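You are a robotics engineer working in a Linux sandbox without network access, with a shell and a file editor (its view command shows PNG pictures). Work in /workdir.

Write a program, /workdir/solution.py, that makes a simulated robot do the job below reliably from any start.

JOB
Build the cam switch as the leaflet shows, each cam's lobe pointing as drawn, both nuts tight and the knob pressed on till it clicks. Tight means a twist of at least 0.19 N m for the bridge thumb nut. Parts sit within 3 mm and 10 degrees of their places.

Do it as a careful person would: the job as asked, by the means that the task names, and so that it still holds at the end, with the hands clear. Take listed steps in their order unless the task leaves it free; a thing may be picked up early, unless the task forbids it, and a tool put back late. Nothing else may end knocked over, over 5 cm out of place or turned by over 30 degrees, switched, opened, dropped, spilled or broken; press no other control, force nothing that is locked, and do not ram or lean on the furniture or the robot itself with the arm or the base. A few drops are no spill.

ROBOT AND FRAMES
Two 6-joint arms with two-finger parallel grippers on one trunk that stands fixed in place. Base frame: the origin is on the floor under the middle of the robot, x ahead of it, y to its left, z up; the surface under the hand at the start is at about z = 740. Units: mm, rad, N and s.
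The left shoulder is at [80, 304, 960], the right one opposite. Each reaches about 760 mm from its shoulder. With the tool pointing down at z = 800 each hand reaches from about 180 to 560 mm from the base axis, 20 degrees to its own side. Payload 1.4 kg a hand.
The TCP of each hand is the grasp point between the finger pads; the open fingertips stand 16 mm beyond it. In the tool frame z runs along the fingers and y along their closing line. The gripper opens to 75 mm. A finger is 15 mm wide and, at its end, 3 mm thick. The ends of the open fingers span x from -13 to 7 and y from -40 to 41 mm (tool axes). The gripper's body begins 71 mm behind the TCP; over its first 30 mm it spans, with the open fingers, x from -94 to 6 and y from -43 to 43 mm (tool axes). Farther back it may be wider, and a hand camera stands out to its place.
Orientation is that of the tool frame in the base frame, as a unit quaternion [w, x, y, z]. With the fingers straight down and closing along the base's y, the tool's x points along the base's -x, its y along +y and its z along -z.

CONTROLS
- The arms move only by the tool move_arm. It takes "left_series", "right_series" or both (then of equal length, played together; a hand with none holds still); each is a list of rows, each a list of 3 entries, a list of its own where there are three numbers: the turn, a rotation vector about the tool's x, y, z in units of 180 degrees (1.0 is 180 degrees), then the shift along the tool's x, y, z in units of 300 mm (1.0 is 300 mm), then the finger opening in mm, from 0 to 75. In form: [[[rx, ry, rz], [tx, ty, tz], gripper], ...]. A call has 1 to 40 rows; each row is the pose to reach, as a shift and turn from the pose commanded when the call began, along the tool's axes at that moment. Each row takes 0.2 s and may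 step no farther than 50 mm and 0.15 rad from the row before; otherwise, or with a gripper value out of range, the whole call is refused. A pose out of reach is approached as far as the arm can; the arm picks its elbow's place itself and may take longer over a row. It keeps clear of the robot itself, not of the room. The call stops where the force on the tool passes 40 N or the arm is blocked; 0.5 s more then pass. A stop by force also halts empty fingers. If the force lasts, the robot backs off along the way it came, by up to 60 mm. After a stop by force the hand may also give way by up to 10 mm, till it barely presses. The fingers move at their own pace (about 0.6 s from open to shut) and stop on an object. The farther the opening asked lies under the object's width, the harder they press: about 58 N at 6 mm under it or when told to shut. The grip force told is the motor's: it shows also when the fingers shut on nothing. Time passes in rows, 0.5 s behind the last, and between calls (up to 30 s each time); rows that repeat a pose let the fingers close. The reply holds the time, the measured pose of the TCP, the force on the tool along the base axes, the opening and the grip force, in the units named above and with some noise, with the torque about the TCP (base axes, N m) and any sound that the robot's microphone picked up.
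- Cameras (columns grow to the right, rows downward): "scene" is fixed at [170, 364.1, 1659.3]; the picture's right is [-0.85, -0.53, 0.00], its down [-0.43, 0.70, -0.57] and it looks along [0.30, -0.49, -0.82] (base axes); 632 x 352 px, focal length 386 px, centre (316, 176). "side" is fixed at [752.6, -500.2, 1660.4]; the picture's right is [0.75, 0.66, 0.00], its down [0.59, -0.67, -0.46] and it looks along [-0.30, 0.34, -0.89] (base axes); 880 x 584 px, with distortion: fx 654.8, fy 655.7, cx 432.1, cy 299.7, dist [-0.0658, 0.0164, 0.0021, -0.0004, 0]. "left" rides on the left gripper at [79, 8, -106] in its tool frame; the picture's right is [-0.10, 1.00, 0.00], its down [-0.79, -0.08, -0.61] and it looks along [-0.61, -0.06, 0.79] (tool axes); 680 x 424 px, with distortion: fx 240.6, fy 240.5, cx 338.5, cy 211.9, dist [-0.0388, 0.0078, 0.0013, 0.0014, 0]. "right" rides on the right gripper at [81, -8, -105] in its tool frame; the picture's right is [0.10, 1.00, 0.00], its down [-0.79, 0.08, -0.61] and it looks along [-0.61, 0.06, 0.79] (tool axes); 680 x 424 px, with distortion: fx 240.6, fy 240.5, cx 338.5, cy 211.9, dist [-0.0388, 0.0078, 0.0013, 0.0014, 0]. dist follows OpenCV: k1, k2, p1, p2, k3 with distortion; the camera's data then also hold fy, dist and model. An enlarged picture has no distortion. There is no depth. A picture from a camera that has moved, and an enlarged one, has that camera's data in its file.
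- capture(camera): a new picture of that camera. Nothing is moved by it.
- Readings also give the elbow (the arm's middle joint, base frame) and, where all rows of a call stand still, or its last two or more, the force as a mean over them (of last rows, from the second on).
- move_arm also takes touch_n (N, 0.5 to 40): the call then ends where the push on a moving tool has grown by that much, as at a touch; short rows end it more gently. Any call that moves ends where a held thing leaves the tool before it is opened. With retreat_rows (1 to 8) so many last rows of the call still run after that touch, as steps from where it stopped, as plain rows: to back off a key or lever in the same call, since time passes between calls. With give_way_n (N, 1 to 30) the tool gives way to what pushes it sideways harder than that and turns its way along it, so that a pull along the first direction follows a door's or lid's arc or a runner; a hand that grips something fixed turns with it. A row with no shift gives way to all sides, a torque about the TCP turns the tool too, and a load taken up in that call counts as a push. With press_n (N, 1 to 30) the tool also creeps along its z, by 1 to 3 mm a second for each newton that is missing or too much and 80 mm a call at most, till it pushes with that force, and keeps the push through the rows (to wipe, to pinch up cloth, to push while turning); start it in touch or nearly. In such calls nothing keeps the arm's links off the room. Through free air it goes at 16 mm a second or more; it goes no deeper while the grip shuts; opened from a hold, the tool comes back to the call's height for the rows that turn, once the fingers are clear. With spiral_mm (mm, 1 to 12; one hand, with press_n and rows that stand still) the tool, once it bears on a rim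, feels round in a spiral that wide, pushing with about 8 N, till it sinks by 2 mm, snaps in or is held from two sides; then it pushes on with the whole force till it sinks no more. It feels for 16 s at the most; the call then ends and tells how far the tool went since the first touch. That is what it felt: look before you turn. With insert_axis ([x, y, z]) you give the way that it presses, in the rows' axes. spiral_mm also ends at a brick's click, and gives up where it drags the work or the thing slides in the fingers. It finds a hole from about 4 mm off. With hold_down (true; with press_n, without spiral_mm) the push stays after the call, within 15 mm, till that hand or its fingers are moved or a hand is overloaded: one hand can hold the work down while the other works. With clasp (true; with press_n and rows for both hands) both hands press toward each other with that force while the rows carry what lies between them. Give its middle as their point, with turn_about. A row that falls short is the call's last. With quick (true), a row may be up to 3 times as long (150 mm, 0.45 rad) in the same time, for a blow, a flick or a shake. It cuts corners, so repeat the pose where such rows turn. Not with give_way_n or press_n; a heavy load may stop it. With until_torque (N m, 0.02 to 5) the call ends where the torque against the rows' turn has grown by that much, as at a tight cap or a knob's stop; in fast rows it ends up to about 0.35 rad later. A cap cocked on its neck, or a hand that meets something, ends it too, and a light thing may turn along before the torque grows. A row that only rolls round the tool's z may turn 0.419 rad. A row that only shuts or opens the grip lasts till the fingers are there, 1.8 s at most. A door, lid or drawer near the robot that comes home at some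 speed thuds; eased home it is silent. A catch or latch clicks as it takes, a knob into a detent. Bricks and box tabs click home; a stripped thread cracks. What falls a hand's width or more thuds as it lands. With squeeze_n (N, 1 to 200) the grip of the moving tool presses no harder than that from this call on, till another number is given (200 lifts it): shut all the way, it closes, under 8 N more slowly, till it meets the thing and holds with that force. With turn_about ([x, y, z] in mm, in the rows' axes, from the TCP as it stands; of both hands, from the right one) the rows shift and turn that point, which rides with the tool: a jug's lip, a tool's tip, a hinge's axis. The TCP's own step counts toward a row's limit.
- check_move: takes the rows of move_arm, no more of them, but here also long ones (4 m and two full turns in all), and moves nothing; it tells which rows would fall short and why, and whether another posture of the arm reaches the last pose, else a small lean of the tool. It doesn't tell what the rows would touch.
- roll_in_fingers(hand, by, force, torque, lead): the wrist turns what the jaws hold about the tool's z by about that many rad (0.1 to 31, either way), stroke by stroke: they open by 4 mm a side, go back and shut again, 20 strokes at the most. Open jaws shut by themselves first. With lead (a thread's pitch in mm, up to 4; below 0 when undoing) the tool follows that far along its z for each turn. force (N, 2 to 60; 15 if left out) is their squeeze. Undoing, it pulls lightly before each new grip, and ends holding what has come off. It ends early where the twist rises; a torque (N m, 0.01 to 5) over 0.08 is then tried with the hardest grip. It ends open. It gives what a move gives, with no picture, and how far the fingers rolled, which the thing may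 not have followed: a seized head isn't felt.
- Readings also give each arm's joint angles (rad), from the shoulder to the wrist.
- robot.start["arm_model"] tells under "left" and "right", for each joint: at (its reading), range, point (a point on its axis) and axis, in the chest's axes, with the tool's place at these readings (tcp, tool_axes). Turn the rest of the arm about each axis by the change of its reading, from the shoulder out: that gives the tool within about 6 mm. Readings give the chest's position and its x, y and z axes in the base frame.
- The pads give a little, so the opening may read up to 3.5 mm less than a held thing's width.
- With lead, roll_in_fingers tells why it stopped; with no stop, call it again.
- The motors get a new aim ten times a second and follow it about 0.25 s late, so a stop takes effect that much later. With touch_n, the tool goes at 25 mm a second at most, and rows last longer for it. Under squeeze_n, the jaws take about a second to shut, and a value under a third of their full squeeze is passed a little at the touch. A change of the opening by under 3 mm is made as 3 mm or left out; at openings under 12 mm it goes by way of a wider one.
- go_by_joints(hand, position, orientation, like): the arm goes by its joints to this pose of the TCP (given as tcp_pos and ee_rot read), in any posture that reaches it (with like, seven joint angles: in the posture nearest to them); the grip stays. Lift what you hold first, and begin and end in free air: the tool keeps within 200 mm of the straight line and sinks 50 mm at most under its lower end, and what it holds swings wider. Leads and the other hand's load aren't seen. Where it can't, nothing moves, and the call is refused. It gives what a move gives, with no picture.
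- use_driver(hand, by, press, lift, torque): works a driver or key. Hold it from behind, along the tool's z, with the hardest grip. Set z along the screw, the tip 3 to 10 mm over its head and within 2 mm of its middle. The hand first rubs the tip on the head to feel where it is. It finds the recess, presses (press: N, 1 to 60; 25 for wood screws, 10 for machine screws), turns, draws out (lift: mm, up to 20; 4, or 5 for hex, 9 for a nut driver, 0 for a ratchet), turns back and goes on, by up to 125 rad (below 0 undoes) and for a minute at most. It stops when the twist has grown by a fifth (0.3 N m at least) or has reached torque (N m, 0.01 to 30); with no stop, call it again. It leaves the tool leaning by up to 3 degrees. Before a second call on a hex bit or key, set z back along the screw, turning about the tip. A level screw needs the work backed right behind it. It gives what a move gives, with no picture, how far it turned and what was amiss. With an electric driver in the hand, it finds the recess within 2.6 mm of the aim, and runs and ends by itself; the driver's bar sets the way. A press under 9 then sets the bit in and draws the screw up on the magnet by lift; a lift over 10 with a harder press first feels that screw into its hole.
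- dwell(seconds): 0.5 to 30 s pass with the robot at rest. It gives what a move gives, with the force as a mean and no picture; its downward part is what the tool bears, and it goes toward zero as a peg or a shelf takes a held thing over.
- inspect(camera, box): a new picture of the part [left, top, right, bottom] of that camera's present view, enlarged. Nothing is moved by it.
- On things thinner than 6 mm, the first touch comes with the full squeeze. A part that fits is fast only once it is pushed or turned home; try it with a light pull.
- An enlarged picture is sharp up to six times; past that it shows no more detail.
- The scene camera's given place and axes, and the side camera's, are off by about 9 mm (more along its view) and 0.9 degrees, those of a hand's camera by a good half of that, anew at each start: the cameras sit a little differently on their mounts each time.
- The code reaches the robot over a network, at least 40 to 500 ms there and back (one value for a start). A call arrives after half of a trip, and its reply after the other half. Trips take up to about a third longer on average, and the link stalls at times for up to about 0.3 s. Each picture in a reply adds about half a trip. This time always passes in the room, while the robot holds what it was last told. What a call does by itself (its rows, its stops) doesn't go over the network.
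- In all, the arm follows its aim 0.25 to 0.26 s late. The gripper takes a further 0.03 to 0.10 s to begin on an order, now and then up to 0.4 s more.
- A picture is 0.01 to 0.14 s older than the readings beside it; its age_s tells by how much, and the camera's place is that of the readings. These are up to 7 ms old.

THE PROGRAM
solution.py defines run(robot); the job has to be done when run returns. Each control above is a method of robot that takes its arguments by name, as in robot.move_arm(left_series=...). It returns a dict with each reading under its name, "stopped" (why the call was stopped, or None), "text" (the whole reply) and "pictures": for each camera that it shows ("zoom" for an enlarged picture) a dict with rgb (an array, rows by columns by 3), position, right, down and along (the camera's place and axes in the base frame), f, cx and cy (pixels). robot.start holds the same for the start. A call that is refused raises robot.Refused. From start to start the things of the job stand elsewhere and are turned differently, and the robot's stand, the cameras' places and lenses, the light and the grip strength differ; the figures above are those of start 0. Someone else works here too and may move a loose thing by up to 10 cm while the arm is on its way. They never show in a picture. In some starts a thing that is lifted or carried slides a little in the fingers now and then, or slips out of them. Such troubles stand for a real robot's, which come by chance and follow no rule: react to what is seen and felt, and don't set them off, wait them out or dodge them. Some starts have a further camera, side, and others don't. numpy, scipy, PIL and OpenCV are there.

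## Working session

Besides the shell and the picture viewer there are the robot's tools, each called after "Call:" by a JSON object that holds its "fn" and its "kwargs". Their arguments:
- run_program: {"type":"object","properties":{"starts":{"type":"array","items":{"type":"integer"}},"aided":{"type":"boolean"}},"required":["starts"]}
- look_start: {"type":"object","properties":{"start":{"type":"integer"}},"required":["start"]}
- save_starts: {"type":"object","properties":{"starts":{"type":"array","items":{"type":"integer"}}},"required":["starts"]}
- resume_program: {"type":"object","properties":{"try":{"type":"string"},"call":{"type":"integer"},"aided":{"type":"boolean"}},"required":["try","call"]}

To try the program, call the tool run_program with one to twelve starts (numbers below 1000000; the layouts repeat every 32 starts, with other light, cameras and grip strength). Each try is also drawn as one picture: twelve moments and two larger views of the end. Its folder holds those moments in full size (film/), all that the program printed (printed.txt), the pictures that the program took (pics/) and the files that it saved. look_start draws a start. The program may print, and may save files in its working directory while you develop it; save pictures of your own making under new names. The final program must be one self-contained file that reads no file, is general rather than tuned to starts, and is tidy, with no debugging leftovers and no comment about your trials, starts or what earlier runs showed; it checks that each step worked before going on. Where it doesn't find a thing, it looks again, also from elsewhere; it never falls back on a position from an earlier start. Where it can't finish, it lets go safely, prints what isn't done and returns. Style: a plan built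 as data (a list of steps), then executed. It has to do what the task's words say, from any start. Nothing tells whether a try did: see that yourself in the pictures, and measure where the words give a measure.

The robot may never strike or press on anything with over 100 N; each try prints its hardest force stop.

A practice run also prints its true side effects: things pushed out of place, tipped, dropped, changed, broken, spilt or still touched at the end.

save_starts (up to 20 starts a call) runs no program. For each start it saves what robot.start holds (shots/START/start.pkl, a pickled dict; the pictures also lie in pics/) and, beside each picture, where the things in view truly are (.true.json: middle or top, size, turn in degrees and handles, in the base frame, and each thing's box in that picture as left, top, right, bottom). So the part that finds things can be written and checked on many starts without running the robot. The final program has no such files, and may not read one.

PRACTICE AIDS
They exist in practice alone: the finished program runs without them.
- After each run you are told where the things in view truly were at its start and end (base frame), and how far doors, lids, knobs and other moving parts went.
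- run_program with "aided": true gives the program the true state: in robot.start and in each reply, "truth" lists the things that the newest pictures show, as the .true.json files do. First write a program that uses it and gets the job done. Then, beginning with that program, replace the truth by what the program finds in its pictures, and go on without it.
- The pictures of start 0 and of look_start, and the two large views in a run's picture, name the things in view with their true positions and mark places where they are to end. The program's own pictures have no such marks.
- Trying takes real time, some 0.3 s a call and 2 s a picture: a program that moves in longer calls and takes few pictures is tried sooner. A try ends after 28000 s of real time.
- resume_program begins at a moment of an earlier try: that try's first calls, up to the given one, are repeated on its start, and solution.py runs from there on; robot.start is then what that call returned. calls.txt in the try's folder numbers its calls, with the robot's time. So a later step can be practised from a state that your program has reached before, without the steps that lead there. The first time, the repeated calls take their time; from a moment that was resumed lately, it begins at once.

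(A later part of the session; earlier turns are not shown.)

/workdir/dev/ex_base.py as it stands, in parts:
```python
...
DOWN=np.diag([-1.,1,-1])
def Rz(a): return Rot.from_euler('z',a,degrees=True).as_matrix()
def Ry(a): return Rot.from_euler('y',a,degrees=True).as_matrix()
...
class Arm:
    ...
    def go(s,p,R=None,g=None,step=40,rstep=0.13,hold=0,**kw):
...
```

Call:
{"fn": "run_program", "kwargs": {"starts": [0,4,6,11], "aided": true}}

```text
start 0: the program ran to its end; ended at 7 s after 12 calls; force stops 0; side effects: none; picture: runs/005_start0/film.png
truly, at the start (base frame, mm): cam switch base middle [502.0, -123.0, 789.0], turned -94.0 degrees; fibre barrier middle [550.0, 183.0, 757.0], turned -90.0 degrees; lever switch middle [665.0, 189.0, 745.0], turned 38.0 degrees; red cam middle [474.0, -306.0, 756.0], turned -25.0 degrees; fibre barrier middle [550.0, 131.0, 757.0], turned -90.0 degrees; lever switch middle [665.0, 109.0, 745.0], turned -117.0 degrees; yellow cam middle [460.0, -427.0, 756.0], turned 31.0 degrees; fibre barrier middle [550.0, 79.0, 757.0], turned -90.0 degrees; lever switch middle [424.0, 190.0, 747.0], turned 0.0 degrees; blue cam middle [562.0, -442.0, 752.0], turned -124.0 degrees; fibre barrier middle [550.0, 27.0, 757.0], turned -90.0 degrees; lever switch middle [480.0, 28.0, 753.0], turned -90.0 degrees; white cam middle [541.0, -273.0, 756.0], turned 0.0 degrees; switch bridge middle [603.0, -335.0, 752.0], turned -90.0 degrees; bridge thumb nut middle [437.0, 256.0, 747.0], turned -125.0 degrees; bridge thumb nut middle [603.0, 58.0, 755.0], turned 118.0 degrees
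truly, at the end (base frame, mm): cam switch base middle [502.0, -123.0, 789.0], turned -94.0 degrees; fibre barrier middle [550.0, 183.0, 757.0], turned -90.0 degrees; lever switch middle [665.0, 189.0, 745.0], turned 38.0 degrees; red cam middle [474.0, -306.0, 756.0], turned -25.0 degrees; fibre barrier middle [550.0, 131.0, 757.0], turned -90.0 degrees; lever switch middle [665.0, 109.0, 745.0], turned -117.0 degrees; yellow cam middle [460.0, -427.0, 756.0], turned 31.0 degrees; fibre barrier middle [550.0, 79.0, 757.0], turned -90.0 degrees; lever switch middle [424.0, 190.0, 747.0], turned 0.0 degrees; blue cam middle [562.0, -442.0, 752.0], turned -124.0 degrees; fibre barrier middle [550.0, 27.0, 757.0], turned -90.0 degrees; lever switch middle [480.0, 28.0, 753.0], turned -90.0 degrees; white cam middle [541.0, -273.0, 756.0], turned 0.0 degrees; switch bridge middle [603.0, -335.0, 752.0], turned -90.0 degrees; bridge thumb nut middle [437.0, 256.0, 747.0], turned -125.0 degrees; bridge thumb nut middle [603.0, 58.0, 755.0], turned 118.0 degrees
<class 'list'> [{'name': 'cam switch base', 'centre': [502.0, -123.0, 789.0], 'size': [144.0, 84.0, 99.0], 'yaw': -94.0, 'tilt': 0, 'foot_top_z': [740.0, 839.0]}, {'name': 'fibre barrier', 'centre': [550.0, 183.0, 757.0], 'size': [20.0, 34.0, 5.0], 'yaw': -90.0, 'tilt': 0, 'foot_top_z': [755.0, 760.0]}, {'name': '
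right t 2.7 cmd [ 560. -130. 1020.] err [-4.7 -2.1 -1.1] rerr [0.97 2.36 0.42] F [1.0, -1.0, 2.6] w 75.0 stop None []

start 4: the program ran to its end; ended at 5 s after 12 calls; force stops 0; side effects: none; picture: runs/005_start4/film.png
truly, at the start (base frame, mm): cam switch base middle [531.0, -4.0, 789.0], turned -83.0 degrees; fibre barrier middle [550.0, 283.0, 757.0], turned -90.0 degrees; lever switch middle [570.0, 330.0, 745.0], turned -40.0 degrees; red cam middle [532.0, -197.0, 756.0], turned -94.0 degrees; fibre barrier middle [550.0, 231.0, 757.0], turned -90.0 degrees; lever switch middle [504.0, 343.0, 745.0], turned -161.0 degrees; yellow cam middle [443.0, -286.0, 756.0], turned -80.0 degrees; fibre barrier middle [550.0, 179.0, 757.0], turned -90.0 degrees; lever switch middle [424.0, 287.0, 747.0], turned -180.0 degrees; blue cam middle [612.0, -254.0, 756.0], turned 153.0 degrees; fibre barrier middle [550.0, 127.0, 757.0], turned -90.0 degrees; lever switch middle [598.0, 129.0, 753.0], turned -56.0 degrees; white cam middle [584.0, -195.0, 756.0], turned -66.0 degrees; switch bridge middle [481.0, -364.0, 744.0], turned -8.0 degrees; bridge thumb nut middle [480.0, 242.0, 755.0], turned 92.0 degrees; bridge thumb nut middle [422.0, 231.0, 752.0], turned -96.0 degrees
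truly, at the end (base frame, mm): cam switch base middle [531.0, -4.0, 789.0], turned -83.0 degrees; fibre barrier middle [550.0, 283.0, 757.0], turned -90.0 degrees; lever switch middle [570.0, 330.0, 745.0], turned -40.0 degrees; red cam middle [532.0, -197.0, 756.0], turned -94.0 degrees; fibre barrier middle [550.0, 231.0, 757.0], turned -90.0 degrees; lever switch middle [504.0, 343.0, 745.0], turned -161.0 degrees; yellow cam middle [443.0, -286.0, 756.0], turned -80.0 degrees; fibre barrier middle [550.0, 179.0, 757.0], turned -90.0 degrees; lever switch middle [424.0, 287.0, 747.0], turned -180.0 degrees; blue cam middle [612.0, -254.0, 756.0], turned 153.0 degrees; fibre barrier middle [550.0, 127.0, 757.0], turned -90.0 degrees; lever switch middle [598.0, 129.0, 753.0], turned -56.0 degrees; white cam middle [584.0, -195.0, 756.0], turned -66.0 degrees; switch bridge middle [481.0, -364.0, 744.0], turned -8.0 degrees; bridge thumb nut middle [480.0, 242.0, 755.0], turned 92.0 degrees; bridge thumb nut middle [422.0, 231.0, 752.0], turned -96.0 degrees
<class 'list'> [{'name': 'cam switch base', 'centre': [531.0, -4.0, 789.0], 'size': [144.0, 84.0, 99.0], 'yaw': -83.0, 'tilt': 0, 'foot_top_z': [740.0, 839.0]}, {'name': 'fibre barrier', 'centre': [550.0, 283.0, 757.0], 'size': [20.0, 34.0, 5.0], 'yaw': -90.0, 'tilt': 0, 'foot_top_z': [755.0, 760.0]}, {'name': 'le
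right t 3.6 cmd [ 560.  -30. 1020.] err [ -9.2   1.1 -10.5] rerr [0.2  2.94 1.28] F [-5.2, -4.5, -1.4] w 75.1 stop None []

start 6: the program ran to its end; ended at 5 s after 12 calls; force stops 0; side effects: none; picture: runs/005_start6/film.png
truly, at the start (base frame, mm): cam switch base middle [526.0, -85.0, 789.0], turned -68.0 degrees; fibre barrier middle [550.0, 233.0, 757.0], turned -90.0 degrees; lever switch middle [453.0, 303.0, 745.0], turned 77.0 degrees; red cam middle [435.0, -228.0, 756.0], turned -107.0 degrees; fibre barrier middle [550.0, 181.0, 757.0], turned -90.0 degrees; lever switch middle [525.0, 288.0, 745.0], turned 25.0 degrees; yellow cam middle [436.0, -405.0, 748.0], turned 173.0 degrees; fibre barrier middle [550.0, 129.0, 757.0], turned -90.0 degrees; lever switch middle [467.0, 132.0, 753.0], turned -79.0 degrees; blue cam middle [565.0, -425.0, 748.0], turned 137.0 degrees; fibre barrier middle [550.0, 77.0, 757.0], turned -90.0 degrees; lever switch middle [480.0, 78.0, 753.0], turned -90.0 degrees; white cam middle [526.0, -267.0, 756.0], turned 154.0 degrees; switch bridge middle [603.0, -285.0, 752.0], turned -90.0 degrees; bridge thumb nut middle [608.0, 241.0, 755.0], turned 55.0 degrees; bridge thumb nut middle [630.0, 86.0, 755.0], turned -43.0 degrees
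truly, at the end (base frame, mm): cam switch base middle [526.0, -85.0, 789.0], turned -68.0 degrees; fibre barrier middle [550.0, 233.0, 757.0], turned -90.0 degrees; lever switch middle [453.0, 303.0, 745.0], turned 77.0 degrees; red cam middle [435.0, -228.0, 756.0], turned -107.0 degrees; fibre barrier middle [550.0, 181.0, 757.0], turned -90.0 degrees; lever switch middle [525.0, 288.0, 745.0], turned 25.0 degrees; yellow cam middle [436.0, -405.0, 748.0], turned 173.0 degrees; fibre barrier middle [550.0, 129.0, 757.0], turned -90.0 degrees; lever switch middle [467.0, 132.0, 753.0], turned -79.0 degrees; blue cam middle [565.0, -425.0, 748.0], turned 137.0 degrees; fibre barrier middle [550.0, 77.0, 757.0], turned -90.0 degrees; lever switch middle [480.0, 78.0, 753.0], turned -90.0 degrees; white cam middle [526.0, -267.0, 756.0], turned 154.0 degrees; switch bridge middle [603.0, -285.0, 752.0], turned -90.0 degrees; bridge thumb nut middle [608.0, 241.0, 755.0], turned 55.0 degrees; bridge thumb nut middle [630.0, 86.0, 755.0], turned -43.0 degrees
<class 'list'> [{'name': 'cam switch base', 'centre': [526.0, -85.0, 789.0], 'size': [144.0, 84.0, 99.0], 'yaw': -68.0, 'tilt': 0, 'foot_top_z': [740.0, 839.0]}, {'name': 'fibre barrier', 'centre': [550.0, 233.0, 757.0], 'size': [20.0, 34.0, 5.0], 'yaw': -90.0, 'tilt': 0, 'foot_top_z': [755.0, 760.0]}, {'name': 'l
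right t 2.7 cmd [ 560.  -80. 1020.] err [-12.6  -3.6 -15.4] rerr [-0.19  3.92  0.85] F [-6.0, -5.0, -1.6] w 75.0 stop None []

start 11: the program ran to its end; ended at 7 s after 12 calls; force stops 0; side effects: none; picture: runs/005_start11/film.png
truly, at the start (base frame, mm): cam switch base middle [507.0, -37.0, 789.0], turned -82.0 degrees; fibre barrier middle [550.0, 283.0, 757.0], turned -90.0 degrees; lever switch middle [606.0, 321.0, 749.0], turned -77.0 degrees; red cam middle [423.0, -210.0, 752.0], turned -123.0 degrees; fibre barrier middle [550.0, 231.0, 757.0], turned -90.0 degrees; lever switch middle [436.0, 349.0, 745.0], turned 171.0 degrees; yellow cam middle [584.0, -377.0, 748.0], turned 24.0 degrees; fibre barrier middle [550.0, 179.0, 757.0], turned -90.0 degrees; lever switch middle [480.0, 180.0, 753.0], turned -90.0 degrees; blue cam middle [508.0, -295.0, 756.0], turned 0.0 degrees; fibre barrier middle [550.0, 127.0, 757.0], turned -90.0 degrees; lever switch middle [480.0, 128.0, 753.0], turned -90.0 degrees; white cam middle [574.0, -197.0, 756.0], turned -71.0 degrees; switch bridge middle [639.0, -239.0, 751.0], turned 78.0 degrees; bridge thumb nut middle [551.0, 348.0, 747.0], turned -139.0 degrees; bridge thumb nut middle [644.0, 111.0, 749.0], turned 29.0 degrees
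truly, at the end (base frame, mm): cam switch base middle [507.0, -37.0, 789.0], turned -82.0 degrees; fibre barrier middle [550.0, 283.0, 757.0], turned -90.0 degrees; lever switch middle [606.0, 321.0, 749.0], turned -77.0 degrees; red cam middle [423.0, -210.0, 752.0], turned -123.0 degrees; fibre barrier middle [550.0, 231.0, 757.0], turned -90.0 degrees; lever switch middle [436.0, 349.0, 745.0], turned 171.0 degrees; yellow cam middle [584.0, -377.0, 748.0], turned 24.0 degrees; fibre barrier middle [550.0, 179.0, 757.0], turned -90.0 degrees; lever switch middle [480.0, 180.0, 753.0], turned -90.0 degrees; blue cam middle [508.0, -295.0, 756.0], turned 0.0 degrees; fibre barrier middle [550.0, 127.0, 757.0], turned -90.0 degrees; lever switch middle [480.0, 128.0, 753.0], turned -90.0 degrees; white cam middle [574.0, -197.0, 756.0], turned -71.0 degrees; switch bridge middle [639.0, -239.0, 751.0], turned 78.0 degrees; bridge thumb nut middle [551.0, 348.0, 747.0], turned -139.0 degrees; bridge thumb nut middle [644.0, 111.0, 749.0], turned 29.0 degrees
<class 'list'> [{'name': 'cam switch base', 'centre': [507.0, -37.0, 789.0], 'size': [144.0, 84.0, 99.0], 'yaw': -82.0, 'tilt': 0, 'foot_top_z': [740.0, 839.0]}, {'name': 'fibre barrier', 'centre': [550.0, 283.0, 757.0], 'size': [20.0, 34.0, 5.0], 'yaw': -90.0, 'tilt': 0, 'foot_top_z': [755.0, 760.0]}, {'name': 'l
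right t 2.7 cmd [ 560.  -30. 1020.] err [-12.3  -3.5 -16.4] rerr [-0.81  4.02  1.11] F [-6.5, -6.2, -2.8] w 75.0 stop None []
```

```bash
cd /workdir; cat > dev/leaf.py <<'E'
import sys,glob,json,cv2,numpy as np
def load(f):
    d=json.load(open(f[:-4]+'.json')); d['im']=cv2.imread(f); return d
def K(d): return np.array([[d['f'],0,d['cx']],[0,d['f'],d['cy']],[0,0,1]])
def RR(d): return np.array([d['right'],d['down'],d['along']])
for run in sys.argv[1:]:
    fs=sorted(glob.glob(f'runs/{run}/pics/*zoom.png'))
    ds=[load(f) for f in fs]
    # virtual camera facing the leaflet
    a=np.radians(30); al=np.array([np.cos(a),0,-np.sin(a)]); ri=np.array([0,-1,0.]); dn=np.cross(al,ri)
    Rv=np.array([ri,dn,al]); Kv=np.array([[1300,0,1000],[0,1300,800],[0,0,1.]])
    M=np.zeros((1500,2000,3),np.uint8)
    for d in ds:
        H=Kv@Rv@RR(d).T@np.linalg.inv(K(d))
        w=cv2.warpPerspective(d['im'],H,(2000,1500),flags=cv2.INTER_CUBIC); m=cv2.warpPerspective(np.full(d['im'].shape[:2],255,np.uint8),H,(2000,1500))==255
        m=cv2.erode(m.astype(np.uint8),np.ones((5,5)))>0
        M[m]=w[m]
    cv2.imwrite(f'v/leaf_{run}.png',M)
E
python3 dev/leaf.py 005_start0 005_start4 005_start6 005_start11
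```

```text
(no output)
```

View /workdir/v/leaf_005_start0.png

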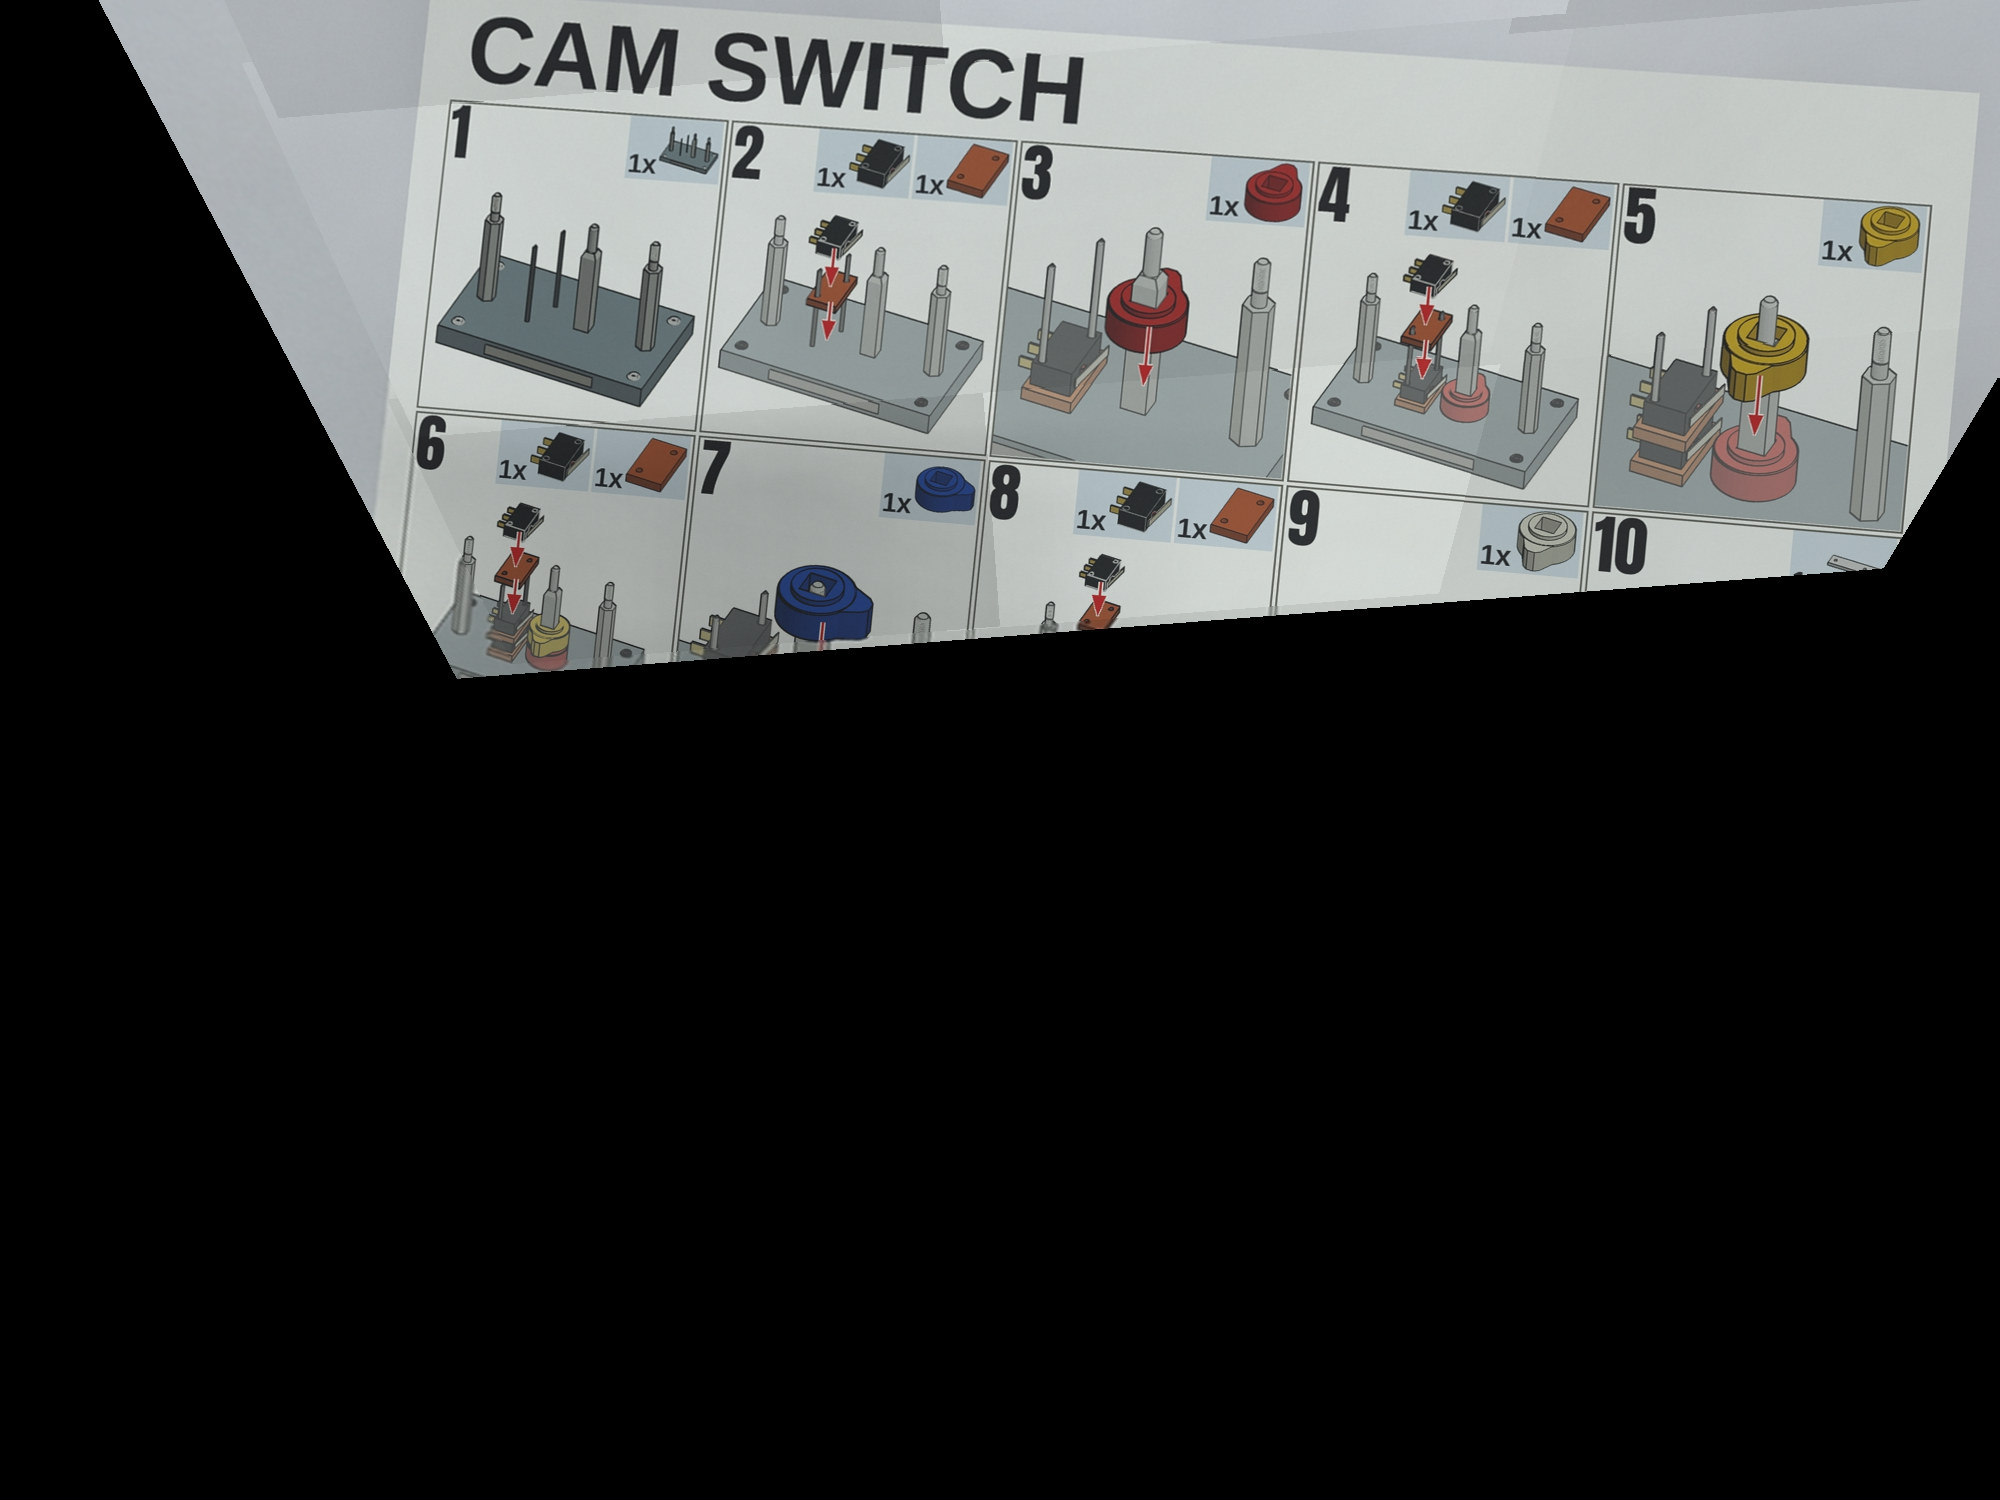

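```bash
cd /workdir; python3 -c "
import cv2,numpy as np
ims=[cv2.resize(cv2.imread(f'v/leaf_005_start{s}.png')[60:760,400:],None,fx=0.75,fy=0.75,interpolation=cv2.INTER_AREA) for s in (4,6,11)]
cv2.imwrite('v/m.png',np.vstack(ims))"
```

```text
(no output)
```

View /workdir/v/m.png

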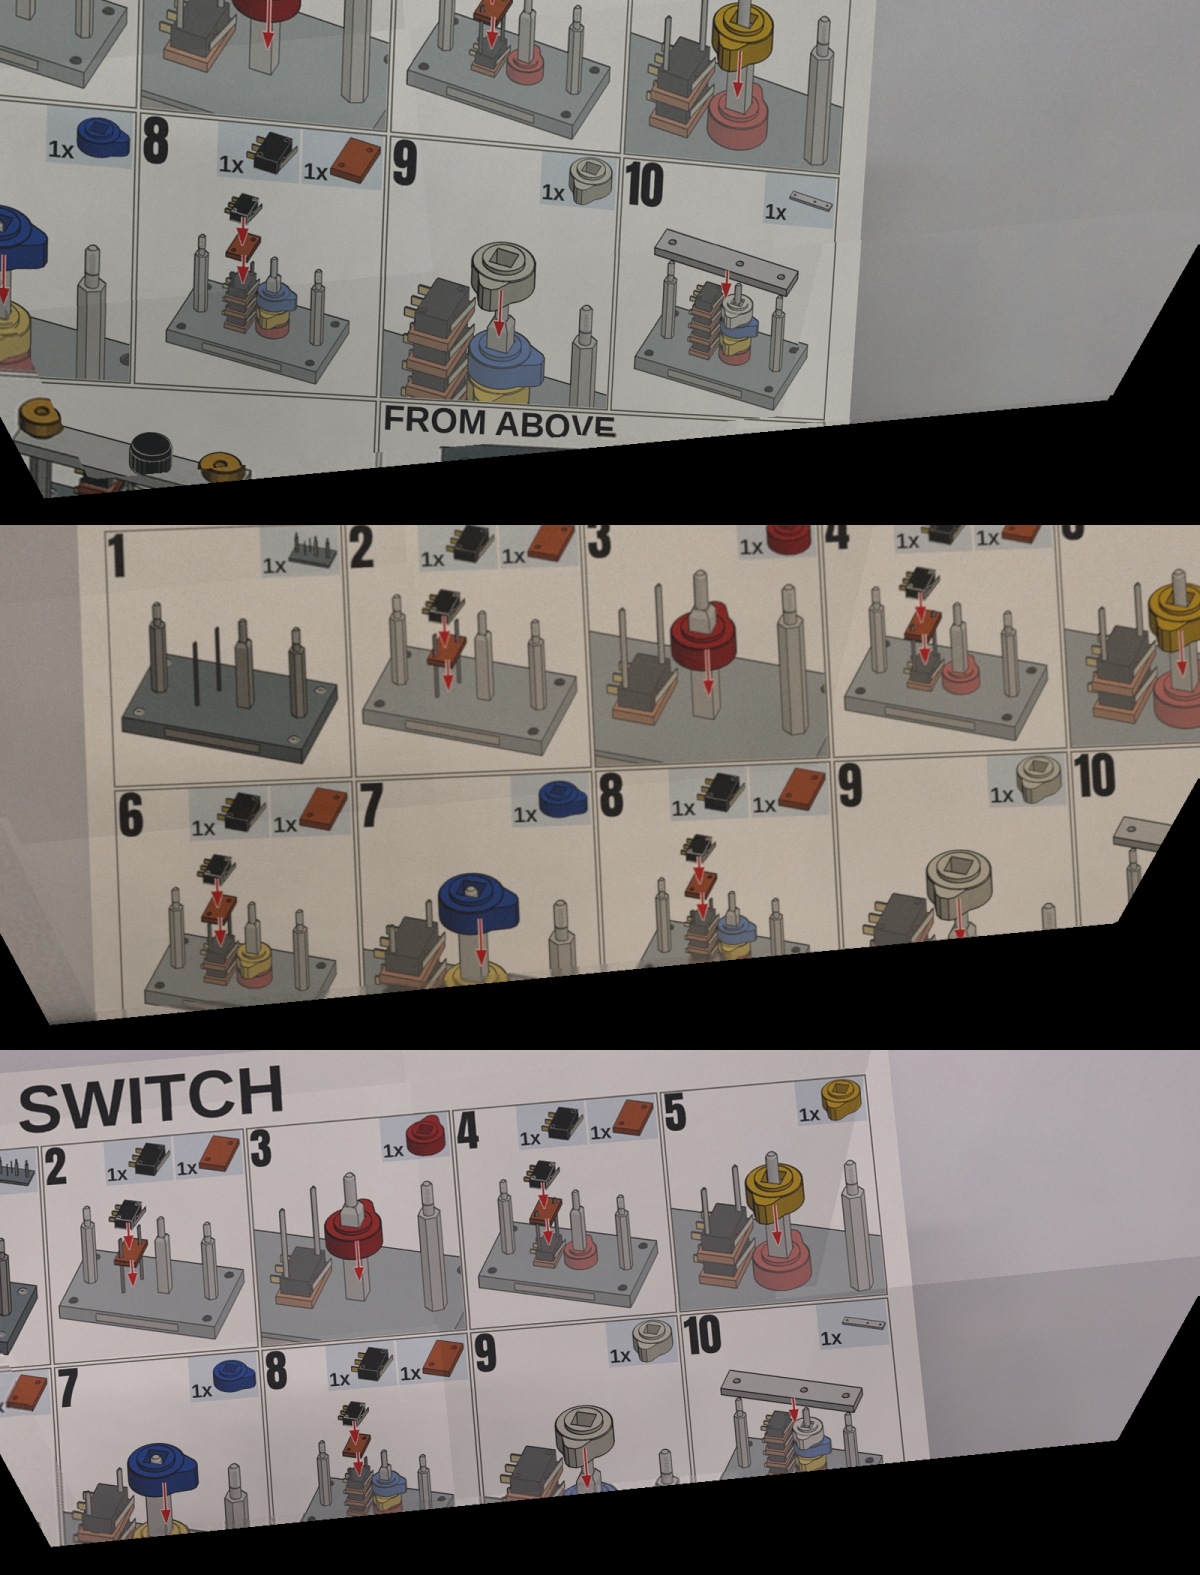

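```bash
cd /workdir; cat >> dev/ex_base.py <<'E'
def proj(c,P):
    d=np.array(P,float)-c['position']; x=d@c['right']/(d@c['along']); y=d@c['down']/(d@c['along'])
    if 'dist' in c:
        k1,k2,p1,p2,_=c['dist']; r2=x*x+y*y; f=1+k1*r2+k2*r2*r2
        x,y=x*f+2*p1*x*y+p2*(r2+2*x*x), y*f+p1*(r2+2*y*y)+2*p2*x*y
    return np.array([c['cx']+c['f']*x,c['cy']+c.get('fy',c['f'])*y])
def zoom_at(robot,side,P,z=6,c=None):
    c=c or robot.capture(camera=side)['pictures'][side]
    u,v=proj(c,P); w,h=680/z/2,424/z/2
    u=np.clip(u,w,680-w); v=np.clip(v,h,424-h)
    return robot.inspect(camera=side,box=[u-w,v-h,u+w,v+h])['pictures']['zoom']
CAM={'right':np.array([81,-8,-105.]),'left':np.array([79,8,-106.])}
def view(A,P,pitch,dist,yaw=0,off=18):
    # camera looks at P along a ray 'off' degrees from the tool's z
    R=Rz(yaw)@Ry(pitch)@DOWN
    d=R@np.array([-np.sin(np.radians(off)),0,np.cos(np.radians(off))])
    p=np.array(P,float)-d*dist-R@CAM[A.side]
    A.go([p[0],p[1],max(p[2],A.p[2],880)],R); A.go(p,R,hold=2)
E
cat dev/ex_base.py > solution.py; cat >> solution.py <<'E'
def run(robot):
    A=Arm(robot,'right'); B=Arm(robot,'left')
    view(A,[502,-123,790],10,240); zoom_at(robot,'right',[502,-123,780],2.6)
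    view(A,[502,-123,790],-40,200); zoom_at(robot,'right',[502,-123,790],2.5); zoom_at(robot,'right',[502,-123,820],5)
    view(A,[474,-306,756],10,170); zoom_at(robot,'right',[474,-306,756],5)
    view(A,[474,-306,756],-45,170); zoom_at(robot,'right',[474,-306,756],5)
    view(A,[520,-450,750],-35,170); zoom_at(robot,'right',[490,-470,750],3)
    view(A,[603,-335,750],-10,220); zoom_at(robot,'right',[603,-335,750],3)
    A.go([300,-300,950],DOWN)
    view(B,[480,28,753],10,170); zoom_at(robot,'left',[480,28,753],5)
    view(B,[480,28,753],-45,170); zoom_at(robot,'left',[480,28,753],5)
    view(B,[550,79,757],-45,170); zoom_at(robot,'left',[550,79,757],5)
    view(B,[550,79,757],5,170); zoom_at(robot,'left',[550,79,757],5)
    view(B,[437,256,747],-35,170); zoom_at(robot,'left',[437,256,747],5)
    view(B,[424,190,747],-35,170); zoom_at(robot,'left',[424,190,747],5)
    view(B,[665,189,747],-35,170); zoom_at(robot,'left',[665,189,747],5)
E
```

```text
(no output)
```

Call:
{"fn": "run_program", "kwargs": {"starts": [0]}}

```text
start 0: the program ran to its end; ended at 58 s after 55 calls; force stops 1, the hardest at 48 N; side effects: none; picture: runs/006_start0/film.png
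truly, at the start (base frame, mm): cam switch base middle [502.0, -123.0, 789.0], turned -94.0 degrees; fibre barrier middle [550.0, 183.0, 757.0], turned -90.0 degrees; lever switch middle [665.0, 189.0, 745.0], turned 38.0 degrees; red cam middle [474.0, -306.0, 756.0], turned -25.0 degrees; fibre barrier middle [550.0, 131.0, 757.0], turned -90.0 degrees; lever switch middle [665.0, 109.0, 745.0], turned -117.0 degrees; yellow cam middle [460.0, -427.0, 756.0], turned 31.0 degrees; fibre barrier middle [550.0, 79.0, 757.0], turned -90.0 degrees; lever switch middle [424.0, 190.0, 747.0], turned 0.0 degrees; blue cam middle [562.0, -442.0, 752.0], turned -124.0 degrees; fibre barrier middle [550.0, 27.0, 757.0], turned -90.0 degrees; lever switch middle [480.0, 28.0, 753.0], turned -90.0 degrees; white cam middle [541.0, -273.0, 756.0], turned 0.0 degrees; switch bridge middle [603.0, -335.0, 752.0], turned -90.0 degrees; bridge thumb nut middle [437.0, 256.0, 747.0], turned -125.0 degrees; bridge thumb nut middle [603.0, 58.0, 755.0], turned 118.0 degrees
truly, at the end (base frame, mm): cam switch base middle [502.0, -123.0, 789.0], turned -94.0 degrees; fibre barrier middle [550.0, 183.0, 757.0], turned -90.0 degrees; lever switch middle [665.0, 189.0, 745.0], turned 38.0 degrees; red cam middle [474.0, -306.0, 756.0], turned -25.0 degrees; fibre barrier middle [550.0, 131.0, 757.0], turned -90.0 degrees; lever switch middle [665.0, 109.0, 745.0], turned -117.0 degrees; yellow cam middle [460.0, -427.0, 756.0], turned 31.0 degrees; fibre barrier middle [550.0, 79.0, 757.0], turned -90.0 degrees; lever switch middle [424.0, 190.0, 747.0], turned 0.0 degrees; blue cam middle [562.0, -442.0, 752.0], turned -124.0 degrees; fibre barrier middle [550.0, 27.0, 757.0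], turned -90.0 degrees; lever switch middle [480.0, 28.0, 753.0], turned -90.0 degrees; white cam middle [541.0, -273.0, 756.0], turned 0.0 degrees; switch bridge middle [603.0, -335.0, 752.0], turned -90.0 degrees; bridge thumb nut middle [437.0, 256.0, 747.0], turned -125.0 degrees; bridge thumb nut middle [603.0, 58.0, 755.0], turned 118.0 degrees
3.4    58.44] rerr [-0.4  -6.47 -0.25] F [-0.9, -0.5, 2.7] w 75.0 stop None []
right t 23.5 cmd [ 597.72 -327.    880.  ] err [-142.82  -94.7    66.8 ] rerr [ 0.44 -8.53  1.54] F [-9.9, 2.9, -3.8] w 75.0 stop None []
right t 24.9 cmd [ 597.72 -327.    854.91] err [-142.02  -95.7    74.29] rerr [ 0.23 -7.49  1.29] F [1.2, -0.6, 3.1] w 75.0 stop None []
right t 28.0 cmd [ 300. -300.  950.] err [-137.6 -102.1   33.7] rerr [-1.03 -8.95 -1.49] F [1.7, 0.1, 3.4] w 75.0 stop None []
left t 29.9 cmd [515.73  20.   960.4 ] err [-100.43  177.5     0.8 ] rerr [ 0.04 -5.87 -0.81] F [-12.6, 3.8, -4.6] w 75.0 stop None []
left t 31.9 cmd [515.73  20.   803.24] err [-87.73 175.     8.46] rerr [ 0.22 -5.41 -0.13] F [1.3, -1.4, 2.2] w 75.0 stop None []
left t 35.0 cmd [459.34  20.   880.  ] err [-101.84  173.5   -11.  ] rerr [ 0.5  -1.41 -0.91] F [5.1, -0.4, 1.3] w 75.0 stop None []
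left t 36.5 cmd [459.34  20.   811.09] err [-90.64 171.5   -2.49] rerr [ 0.11 -4.03  0.04] F [0.7, -1.4, 2.2] w 75.0 stop None []
left t 38.6 cmd [529.34  71.   880.  ] err [-95.24 172.3   -1.8 ] rerr [-0.32 -6.08  1.98] F [-0.2, -0.7, -4.4] w 75.0 stop None []
left t 40.2 cmd [529.34  71.   815.09] err [-92.14 172.     4.11] rerr [-0.1  -4.44  0.83] F [0.8, -2.2, 2.7] w 75.0 stop None []
left t 43.1 cmd [581.22  71.   880.  ] err [-81.82 170.9    6.2 ] rerr [ 0.13 -9.59  0.45] F [-9.2, 0.2, -1.8] w 75.0 stop None []
left t 44.6 cmd [581.22  71.   810.16] err [-90.22 171.6   13.64] rerr [ 0.59 -5.34  0.43] F [1.4, -0.5, 2.0] w 75.0 stop None []
left t 47.7 cmd [426.74 248.   880.  ] err [-99.64 173.7  -12.2 ] rerr [-0.07 -2.59  2.14] F [5.8, 2.3, 1.5] w 75.0 stop None []
left t 49.2 cmd [426.74 248.   807.79] err [-91.44 174.7   -5.79] rerr [ 0.37 -4.52  0.72] F [0.3, 0.3, 3.6] w 75.0 stop None []
left t 51.3 cmd [413.74 182.   880.  ] err [-86.14 174.    -5.7 ] rerr [ 0.85 -7.45 -1.54] F [-0.7, 1.3, -0.2] w 75.0 stop None []
left t 52.7 cmd [413.74 182.   807.79] err [-102.34  174.4     7.51] rerr [-0.05  0.09  1.31] F [3.3, 0.0, -0.9] w 75.0 stop stopped in row 4 (left hand): the force on the tool passed its limit at 48 N (the readings are from after the stop) (hand on the robot's body); the commanded pose is now the measured one []
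left t 55.6 cmd [654.74 181.   880.  ] err [-98.24 175.7   23.5 ] rerr [-0.37 -4.15 -0.72] F [-7.2, -0.3, 0.1] w 75.0 stop None []
left t 57.2 cmd [654.74 181.   807.79] err [-102.84  173.2    22.31] rerr [-0.84 -1.25 -0.39] F [-1.3, 1.4, 2.8] w 75.0 stop None []
```

```bash
cd /workdir; cut -c1-260 runs/006_start0/printed.txt | head -14
```

```text
right t 1.5 cmd [ 530.13 -115.    994.6 ] err [-148.23 -104.5    -0.9 ] rerr [-0.36 -7.82  1.18] F [-9.8, -3.8, -5.3] w 75.0 stop None []
right t 3.2 cmd [ 530.13 -115.    910.19] err [-138.43 -101.9     6.01] rerr [-0.52 -7.36  0.62] F [2.6, -0.3, 2.2] w 75.0 stop None []
right t 6.2 cmd [ 461.93 -115.    910.19] err [-146.23  -99.3   -12.79] rerr [-0.26 -3.43  1.73] F [2.5, -1.2, 2.3] w 75.0 stop None []
right t 7.7 cmd [ 461.93 -115.    867.61] err [-134.03  -96.6    -5.11] rerr [ 0.34 -6.16  0.73] F [0.9, 0.3, 4.2] w 75.0 stop None []
right t 11.4 cmd [ 511.88 -298.    880.  ] err [-126.48  -96.9    -5.1 ] rerr [ -0.21 -10.    -1.13] F [-5.9, 2.2, 0.0] w 75.0 stop None []
right t 12.9 cmd [ 511.88 -298.    806.88] err [-126.88  -97.4     2.42] rerr [ 0.54 -7.02 -0.39] F [1.2, -0.3, 2.0] w 75.0 stop None []
right t 16.0 cmd [ 454.05 -298.    880.  ] err [-139.95 -100.6   -13.1 ] rerr [ 0.36 -3.67 -1.46] F [4.4, 0.4, 1.7] w 75.0 stop None []
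right t 17.0 cmd [ 454.05 -298.    816.21] err [-134.55 -100.7    51.29] rerr [ 0.11 -5.82 -0.57] F [1.6, 2.3, 4.0] w 75.0 stop None []
right t 19.5 cmd [ 510.81 -442.    880.  ] err [-137.41 -105.5    59.5 ] rerr [-2.15 -8.43 -0.8 ] F [-1.9, 5.0, -0.8] w 75.0 stop None []
right t 21.0 cmd [ 510.81 -442.    812.76] err [-137.51 -103.4    58.44] rerr [-0.4  -6.47 -0.25] F [-0.9, -0.5, 2.7] w 75.0 stop None []
right t 23.5 cmd [ 597.72 -327.    880.  ] err [-142.82  -94.7    66.8 ] rerr [ 0.44 -8.53  1.54] F [-9.9, 2.9, -3.8] w 75.0 stop None []
right t 24.9 cmd [ 597.72 -327.    854.91] err [-142.02  -95.7    74.29] rerr [ 0.23 -7.49  1.29] F [1.2, -0.6, 3.1] w 75.0 stop None []
right t 28.0 cmd [ 300. -300.  950.] err [-137.6 -102.1   33.7] rerr [-1.03 -8.95 -1.49] F [1.7, 0.1, 3.4] w 75.0 stop None []
left t 29.9 cmd [515.73  20.   960.4 ] err [-100.43  177.5     0.8 ] rerr [ 0.04 -5.87 -0.81] F [-12.6, 3.8, -4.6] w 75.0 stop None []
```

```bash
cd /workdir; cat > dev/kin.py <<'E'
import numpy as np, pickle
from scipy.spatial.transform import Rotation as Rot
def rotv(v):
    a=np.sqrt(v@v)
    if a<1e-12: return np.eye(3)
    k=v/a; K=np.array([[0,-k[2],k[1]],[k[2],0,-k[0]],[-k[1],k[0],0]])
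    return np.eye(3)+np.sin(a)*K+(1-np.cos(a))*K@K
def logR(R):
    w=np.array([R[2,1]-R[1,2],R[0,2]-R[2,0],R[1,0]-R[0,1]])/2; s=np.sqrt(w@w); c=(np.trace(R)-1)/2
    if s<1e-7: return w if c>0 else Rot.from_matrix(R).as_rotvec()
    return w*np.arctan2(s,c)/s
IDX=[0,1,3,4,5,6]
class Kin:
    def __init__(s,start,side):
        m=start['arm_model'][side]; C=np.array(start['chest axes']).T; c=np.array(start['chest position'])
        s.at=np.array(m['at'])[IDX]; s.rng=np.array(m['range'])[IDX]
        s.pt=np.array(m['point'])[IDX]@C.T+c; s.ax=np.array(m['axis'])[IDX]@C.T; s.ax/=np.linalg.norm(s.ax,axis=1)[:,None]
        s.p0=C@np.array(m['tcp'])+c; s.R0=Rot.from_matrix(C@np.array(m['tool_axes']).T).as_matrix()
    def fk(s,q,jac=False):
        R=np.eye(3); t=np.zeros(3); A=[];P=[]
        for i in range(6):
            A.append(R@s.ax[i]); P.append(R@s.pt[i]+t)
            Q=rotv(s.ax[i]*(q[i]-s.at[i])); t=t+R@(s.pt[i]-Q@s.pt[i]); R=R@Q
        p=R@s.p0+t; Rt=R@s.R0
        if not jac: return p,Rt
        A=np.array(A);P=np.array(P)
        return p,Rt,np.vstack([np.cross(A,p-P).T,A.T])
    def ik(s,p,R,q=None,it=60):
        q=s.at.copy() if q is None else np.array(q,float)
        W=np.array([1,1,1,200,200,200.])
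        for _ in range(it):
            pp,RR,J=s.fk(q,True); e=np.r_[p-pp,logR(R@RR.T)]*W
            if e@e<1e-4: break
            J=J*W[:,None]; d=np.linalg.solve(J.T@J+np.eye(6)*(10+0.05*e@e),J.T@e)
            q=q+d; q[2]=max(q[2],0.03)
        return q,np.sqrt(e@e)
    def margin(s,q): return np.minimum(q-s.rng[:,0],s.rng[:,1]-q)
DOWN=np.diag([-1.,1,-1])
def Rz(a): return rotv(np.array([0,0,np.radians(a)]))
def Ry(a): return rotv(np.array([0,np.radians(a),0]))
def Rx(a): return rotv(np.array([np.radians(a),0,0]))
if __name__=='__main__':
    np.set_printoptions(precision=2,suppress=True,linewidth=200)
    for n in range(0,32,4):
        st=pickle.load(open(f'/workdir/shots/{n}/start.pkl','rb'))
        K=Kin(st,'left'); print(n,st['chest position'],K.pt[0],K.pt[1],K.fk(np.array([0,0,1.57,1.57,1.57,0]))[0],st['left_tcp_pos'],st['right_tcp_pos'])
    K=Kin(pickle.load(open(f'/workdir/shots/0/start.pkl','rb')),'left')
    for z in (750,830,860):
        print('z',z,'min tilt; rows r, cols yaw rel. radial')
        for r in range(250,760,40):
            row=[]
            for yaw in (0,20,40,60,80,100,115):
                best='-'
                for tilt in range(0,75,3):
                    q,e=K.ik(np.array([60+r,300,z]),Rz(yaw)@Ry(-tilt)@DOWN,[0,0.8,1.2,0.8,1.57,np.radians(yaw)*1.0],40)
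                    if e<0.5 and K.margin(q).min()>0.04 and q[2]>0.35: best=tilt;break
                row.append(best)
            print(r,row)
E
python3 dev/kin.py
```

```text
0 [-0.1, 0.1, 960.1] [ 59.9 300.1 919.2] [ 79.4 304.4 960.1] [ 281.21  299.99 1043.97] [311.0, 366.3, 960.4] [286.3, -274.0, 994.6]
4 [0.1, -0.0, 959.9] [ 60.1 300.  919. ] [ 78.4 308.  959.9] [ 281.46  299.84 1043.68] [287.0, 419.7, 961.7] [228.3, -497.6, 1023.4]
8 [-0.1, 0.1, 960.0] [ 59.9 300.1 919.1] [ 77.  310.5 960. ] [ 281.27  300.05 1043.8 ] [265.7, 453.7, 960.9] [288.8, -164.1, 999.0]
12 [0.1, 0.1, 959.8] [ 60.1 300.1 918.9] [ 77.  310.7 959.8] [ 281.45  300.01 1043.57] [267.0, 460.2, 958.7] [295.7, -154.6, 983.2]
16 [0.0, -0.0, 960.1] [ 60.  300.  919.2] [ 77.1 310.4 960.1] [ 281.33  299.87 1043.95] [266.9, 453.8, 958.8] [295.0, -154.9, 982.6]
20 [0.0, 0.2, 960.0] [ 60.  300.2 919.1] [ 78.7 307.3 960. ] [ 281.41  300.09 1043.81] [296.2, 408.9, 959.5] [316.1, -237.7, 1025.9]
24 [-0.0, 0.1, 960.0] [ 60.  300.1 919.1] [ 77.2 310.3 960. ] [ 281.33  300.01 1043.84] [270.4, 452.6, 1015.7] [290.0, -162.6, 1001.7]
28 [-0.0, 0.2, 960.1] [ 60.  300.2 919.2] [ 78.4 307.9 960.1] [ 281.31  300.08 1043.96] [290.6, 415.2, 959.7] [341.3, -200.0, 961.8]
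z 750 min tilt; rows r, cols yaw rel. radial
250 [0, 0, 0, 0, 0, 0, 0]
290 [0, 0, 0, 0, 0, 0, 0]
330 [0, 0, 0, 0, 0, 0, 0]
370 [0, 0, 0, 0, 0, 0, 0]
410 [0, 0, 0, 0, 0, 0, 0]
450 [0, 0, 0, 0, 0, 0, 0]
490 [0, 0, 0, 0, 0, 0, 0]
530 [12, 12, 12, 9, 6, 0, 0]
570 [21, 21, 24, 30, '-', '-', '-']
610 [30, 30, 36, 54, '-', '-', '-']
650 [39, 42, 51, '-', '-', '-', '-']
690 [51, 54, 69, '-', '-', '-', '-']
730 [66, 72, '-', '-', '-', '-', '-']
z 830 min tilt; rows r, cols yaw rel. radial
250 [0, 0, 0, 0, 0, 0, 0]
290 [0, 0, 0, 0, 0, 0, 0]
330 [0, 0, 0, 0, 0, 0, 0]
370 [0, 0, 0, 0, 0, 0, 0]
410 [0, 0, 0, 0, 0, 0, 0]
450 [0, 0, 0, 0, 0, 0, 0]
490 [3, 3, 3, 0, 0, 0, 0]
530 [15, 15, 15, 15, 24, '-', 0]
570 [24, 24, 27, 36, '-', '-', '-']
610 [33, 33, 39, 57, '-', '-', '-']
650 [42, 45, 51, '-', '-', '-', '-']
690 [51, 54, 66, '-', '-', '-', '-']
730 [66, 69, '-', '-', '-', '-', '-']
z 860 min tilt; rows r, cols yaw rel. radial
250 [0, 0, 0, 0, 0, 0, 0]
290 [0, 0, 0, 0, 0, 0, 0]
330 [0, 0, 0, 0, 0, 0, 0]
370 [0, 0, 0, 0, 0, 0, 0]
410 [0, 0, 0, 0, 0, 0, 0]
450 [0, 0, 0, 0, 0, 0, 0]
490 [6, 6, 3, 0, 0, 0, 0]
530 [15, 15, 15, 18, '-', '-', 0]
570 [24, 24, 27, 39, '-', '-', '-']
610 [33, 36, 39, 60, '-', '-', '-']
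650 [42, 45, 54, '-', '-', '-', '-']
690 [54, 57, 66, '-', '-', '-', '-']
730 [66, 69, '-', '-', '-', '-', '-']
```

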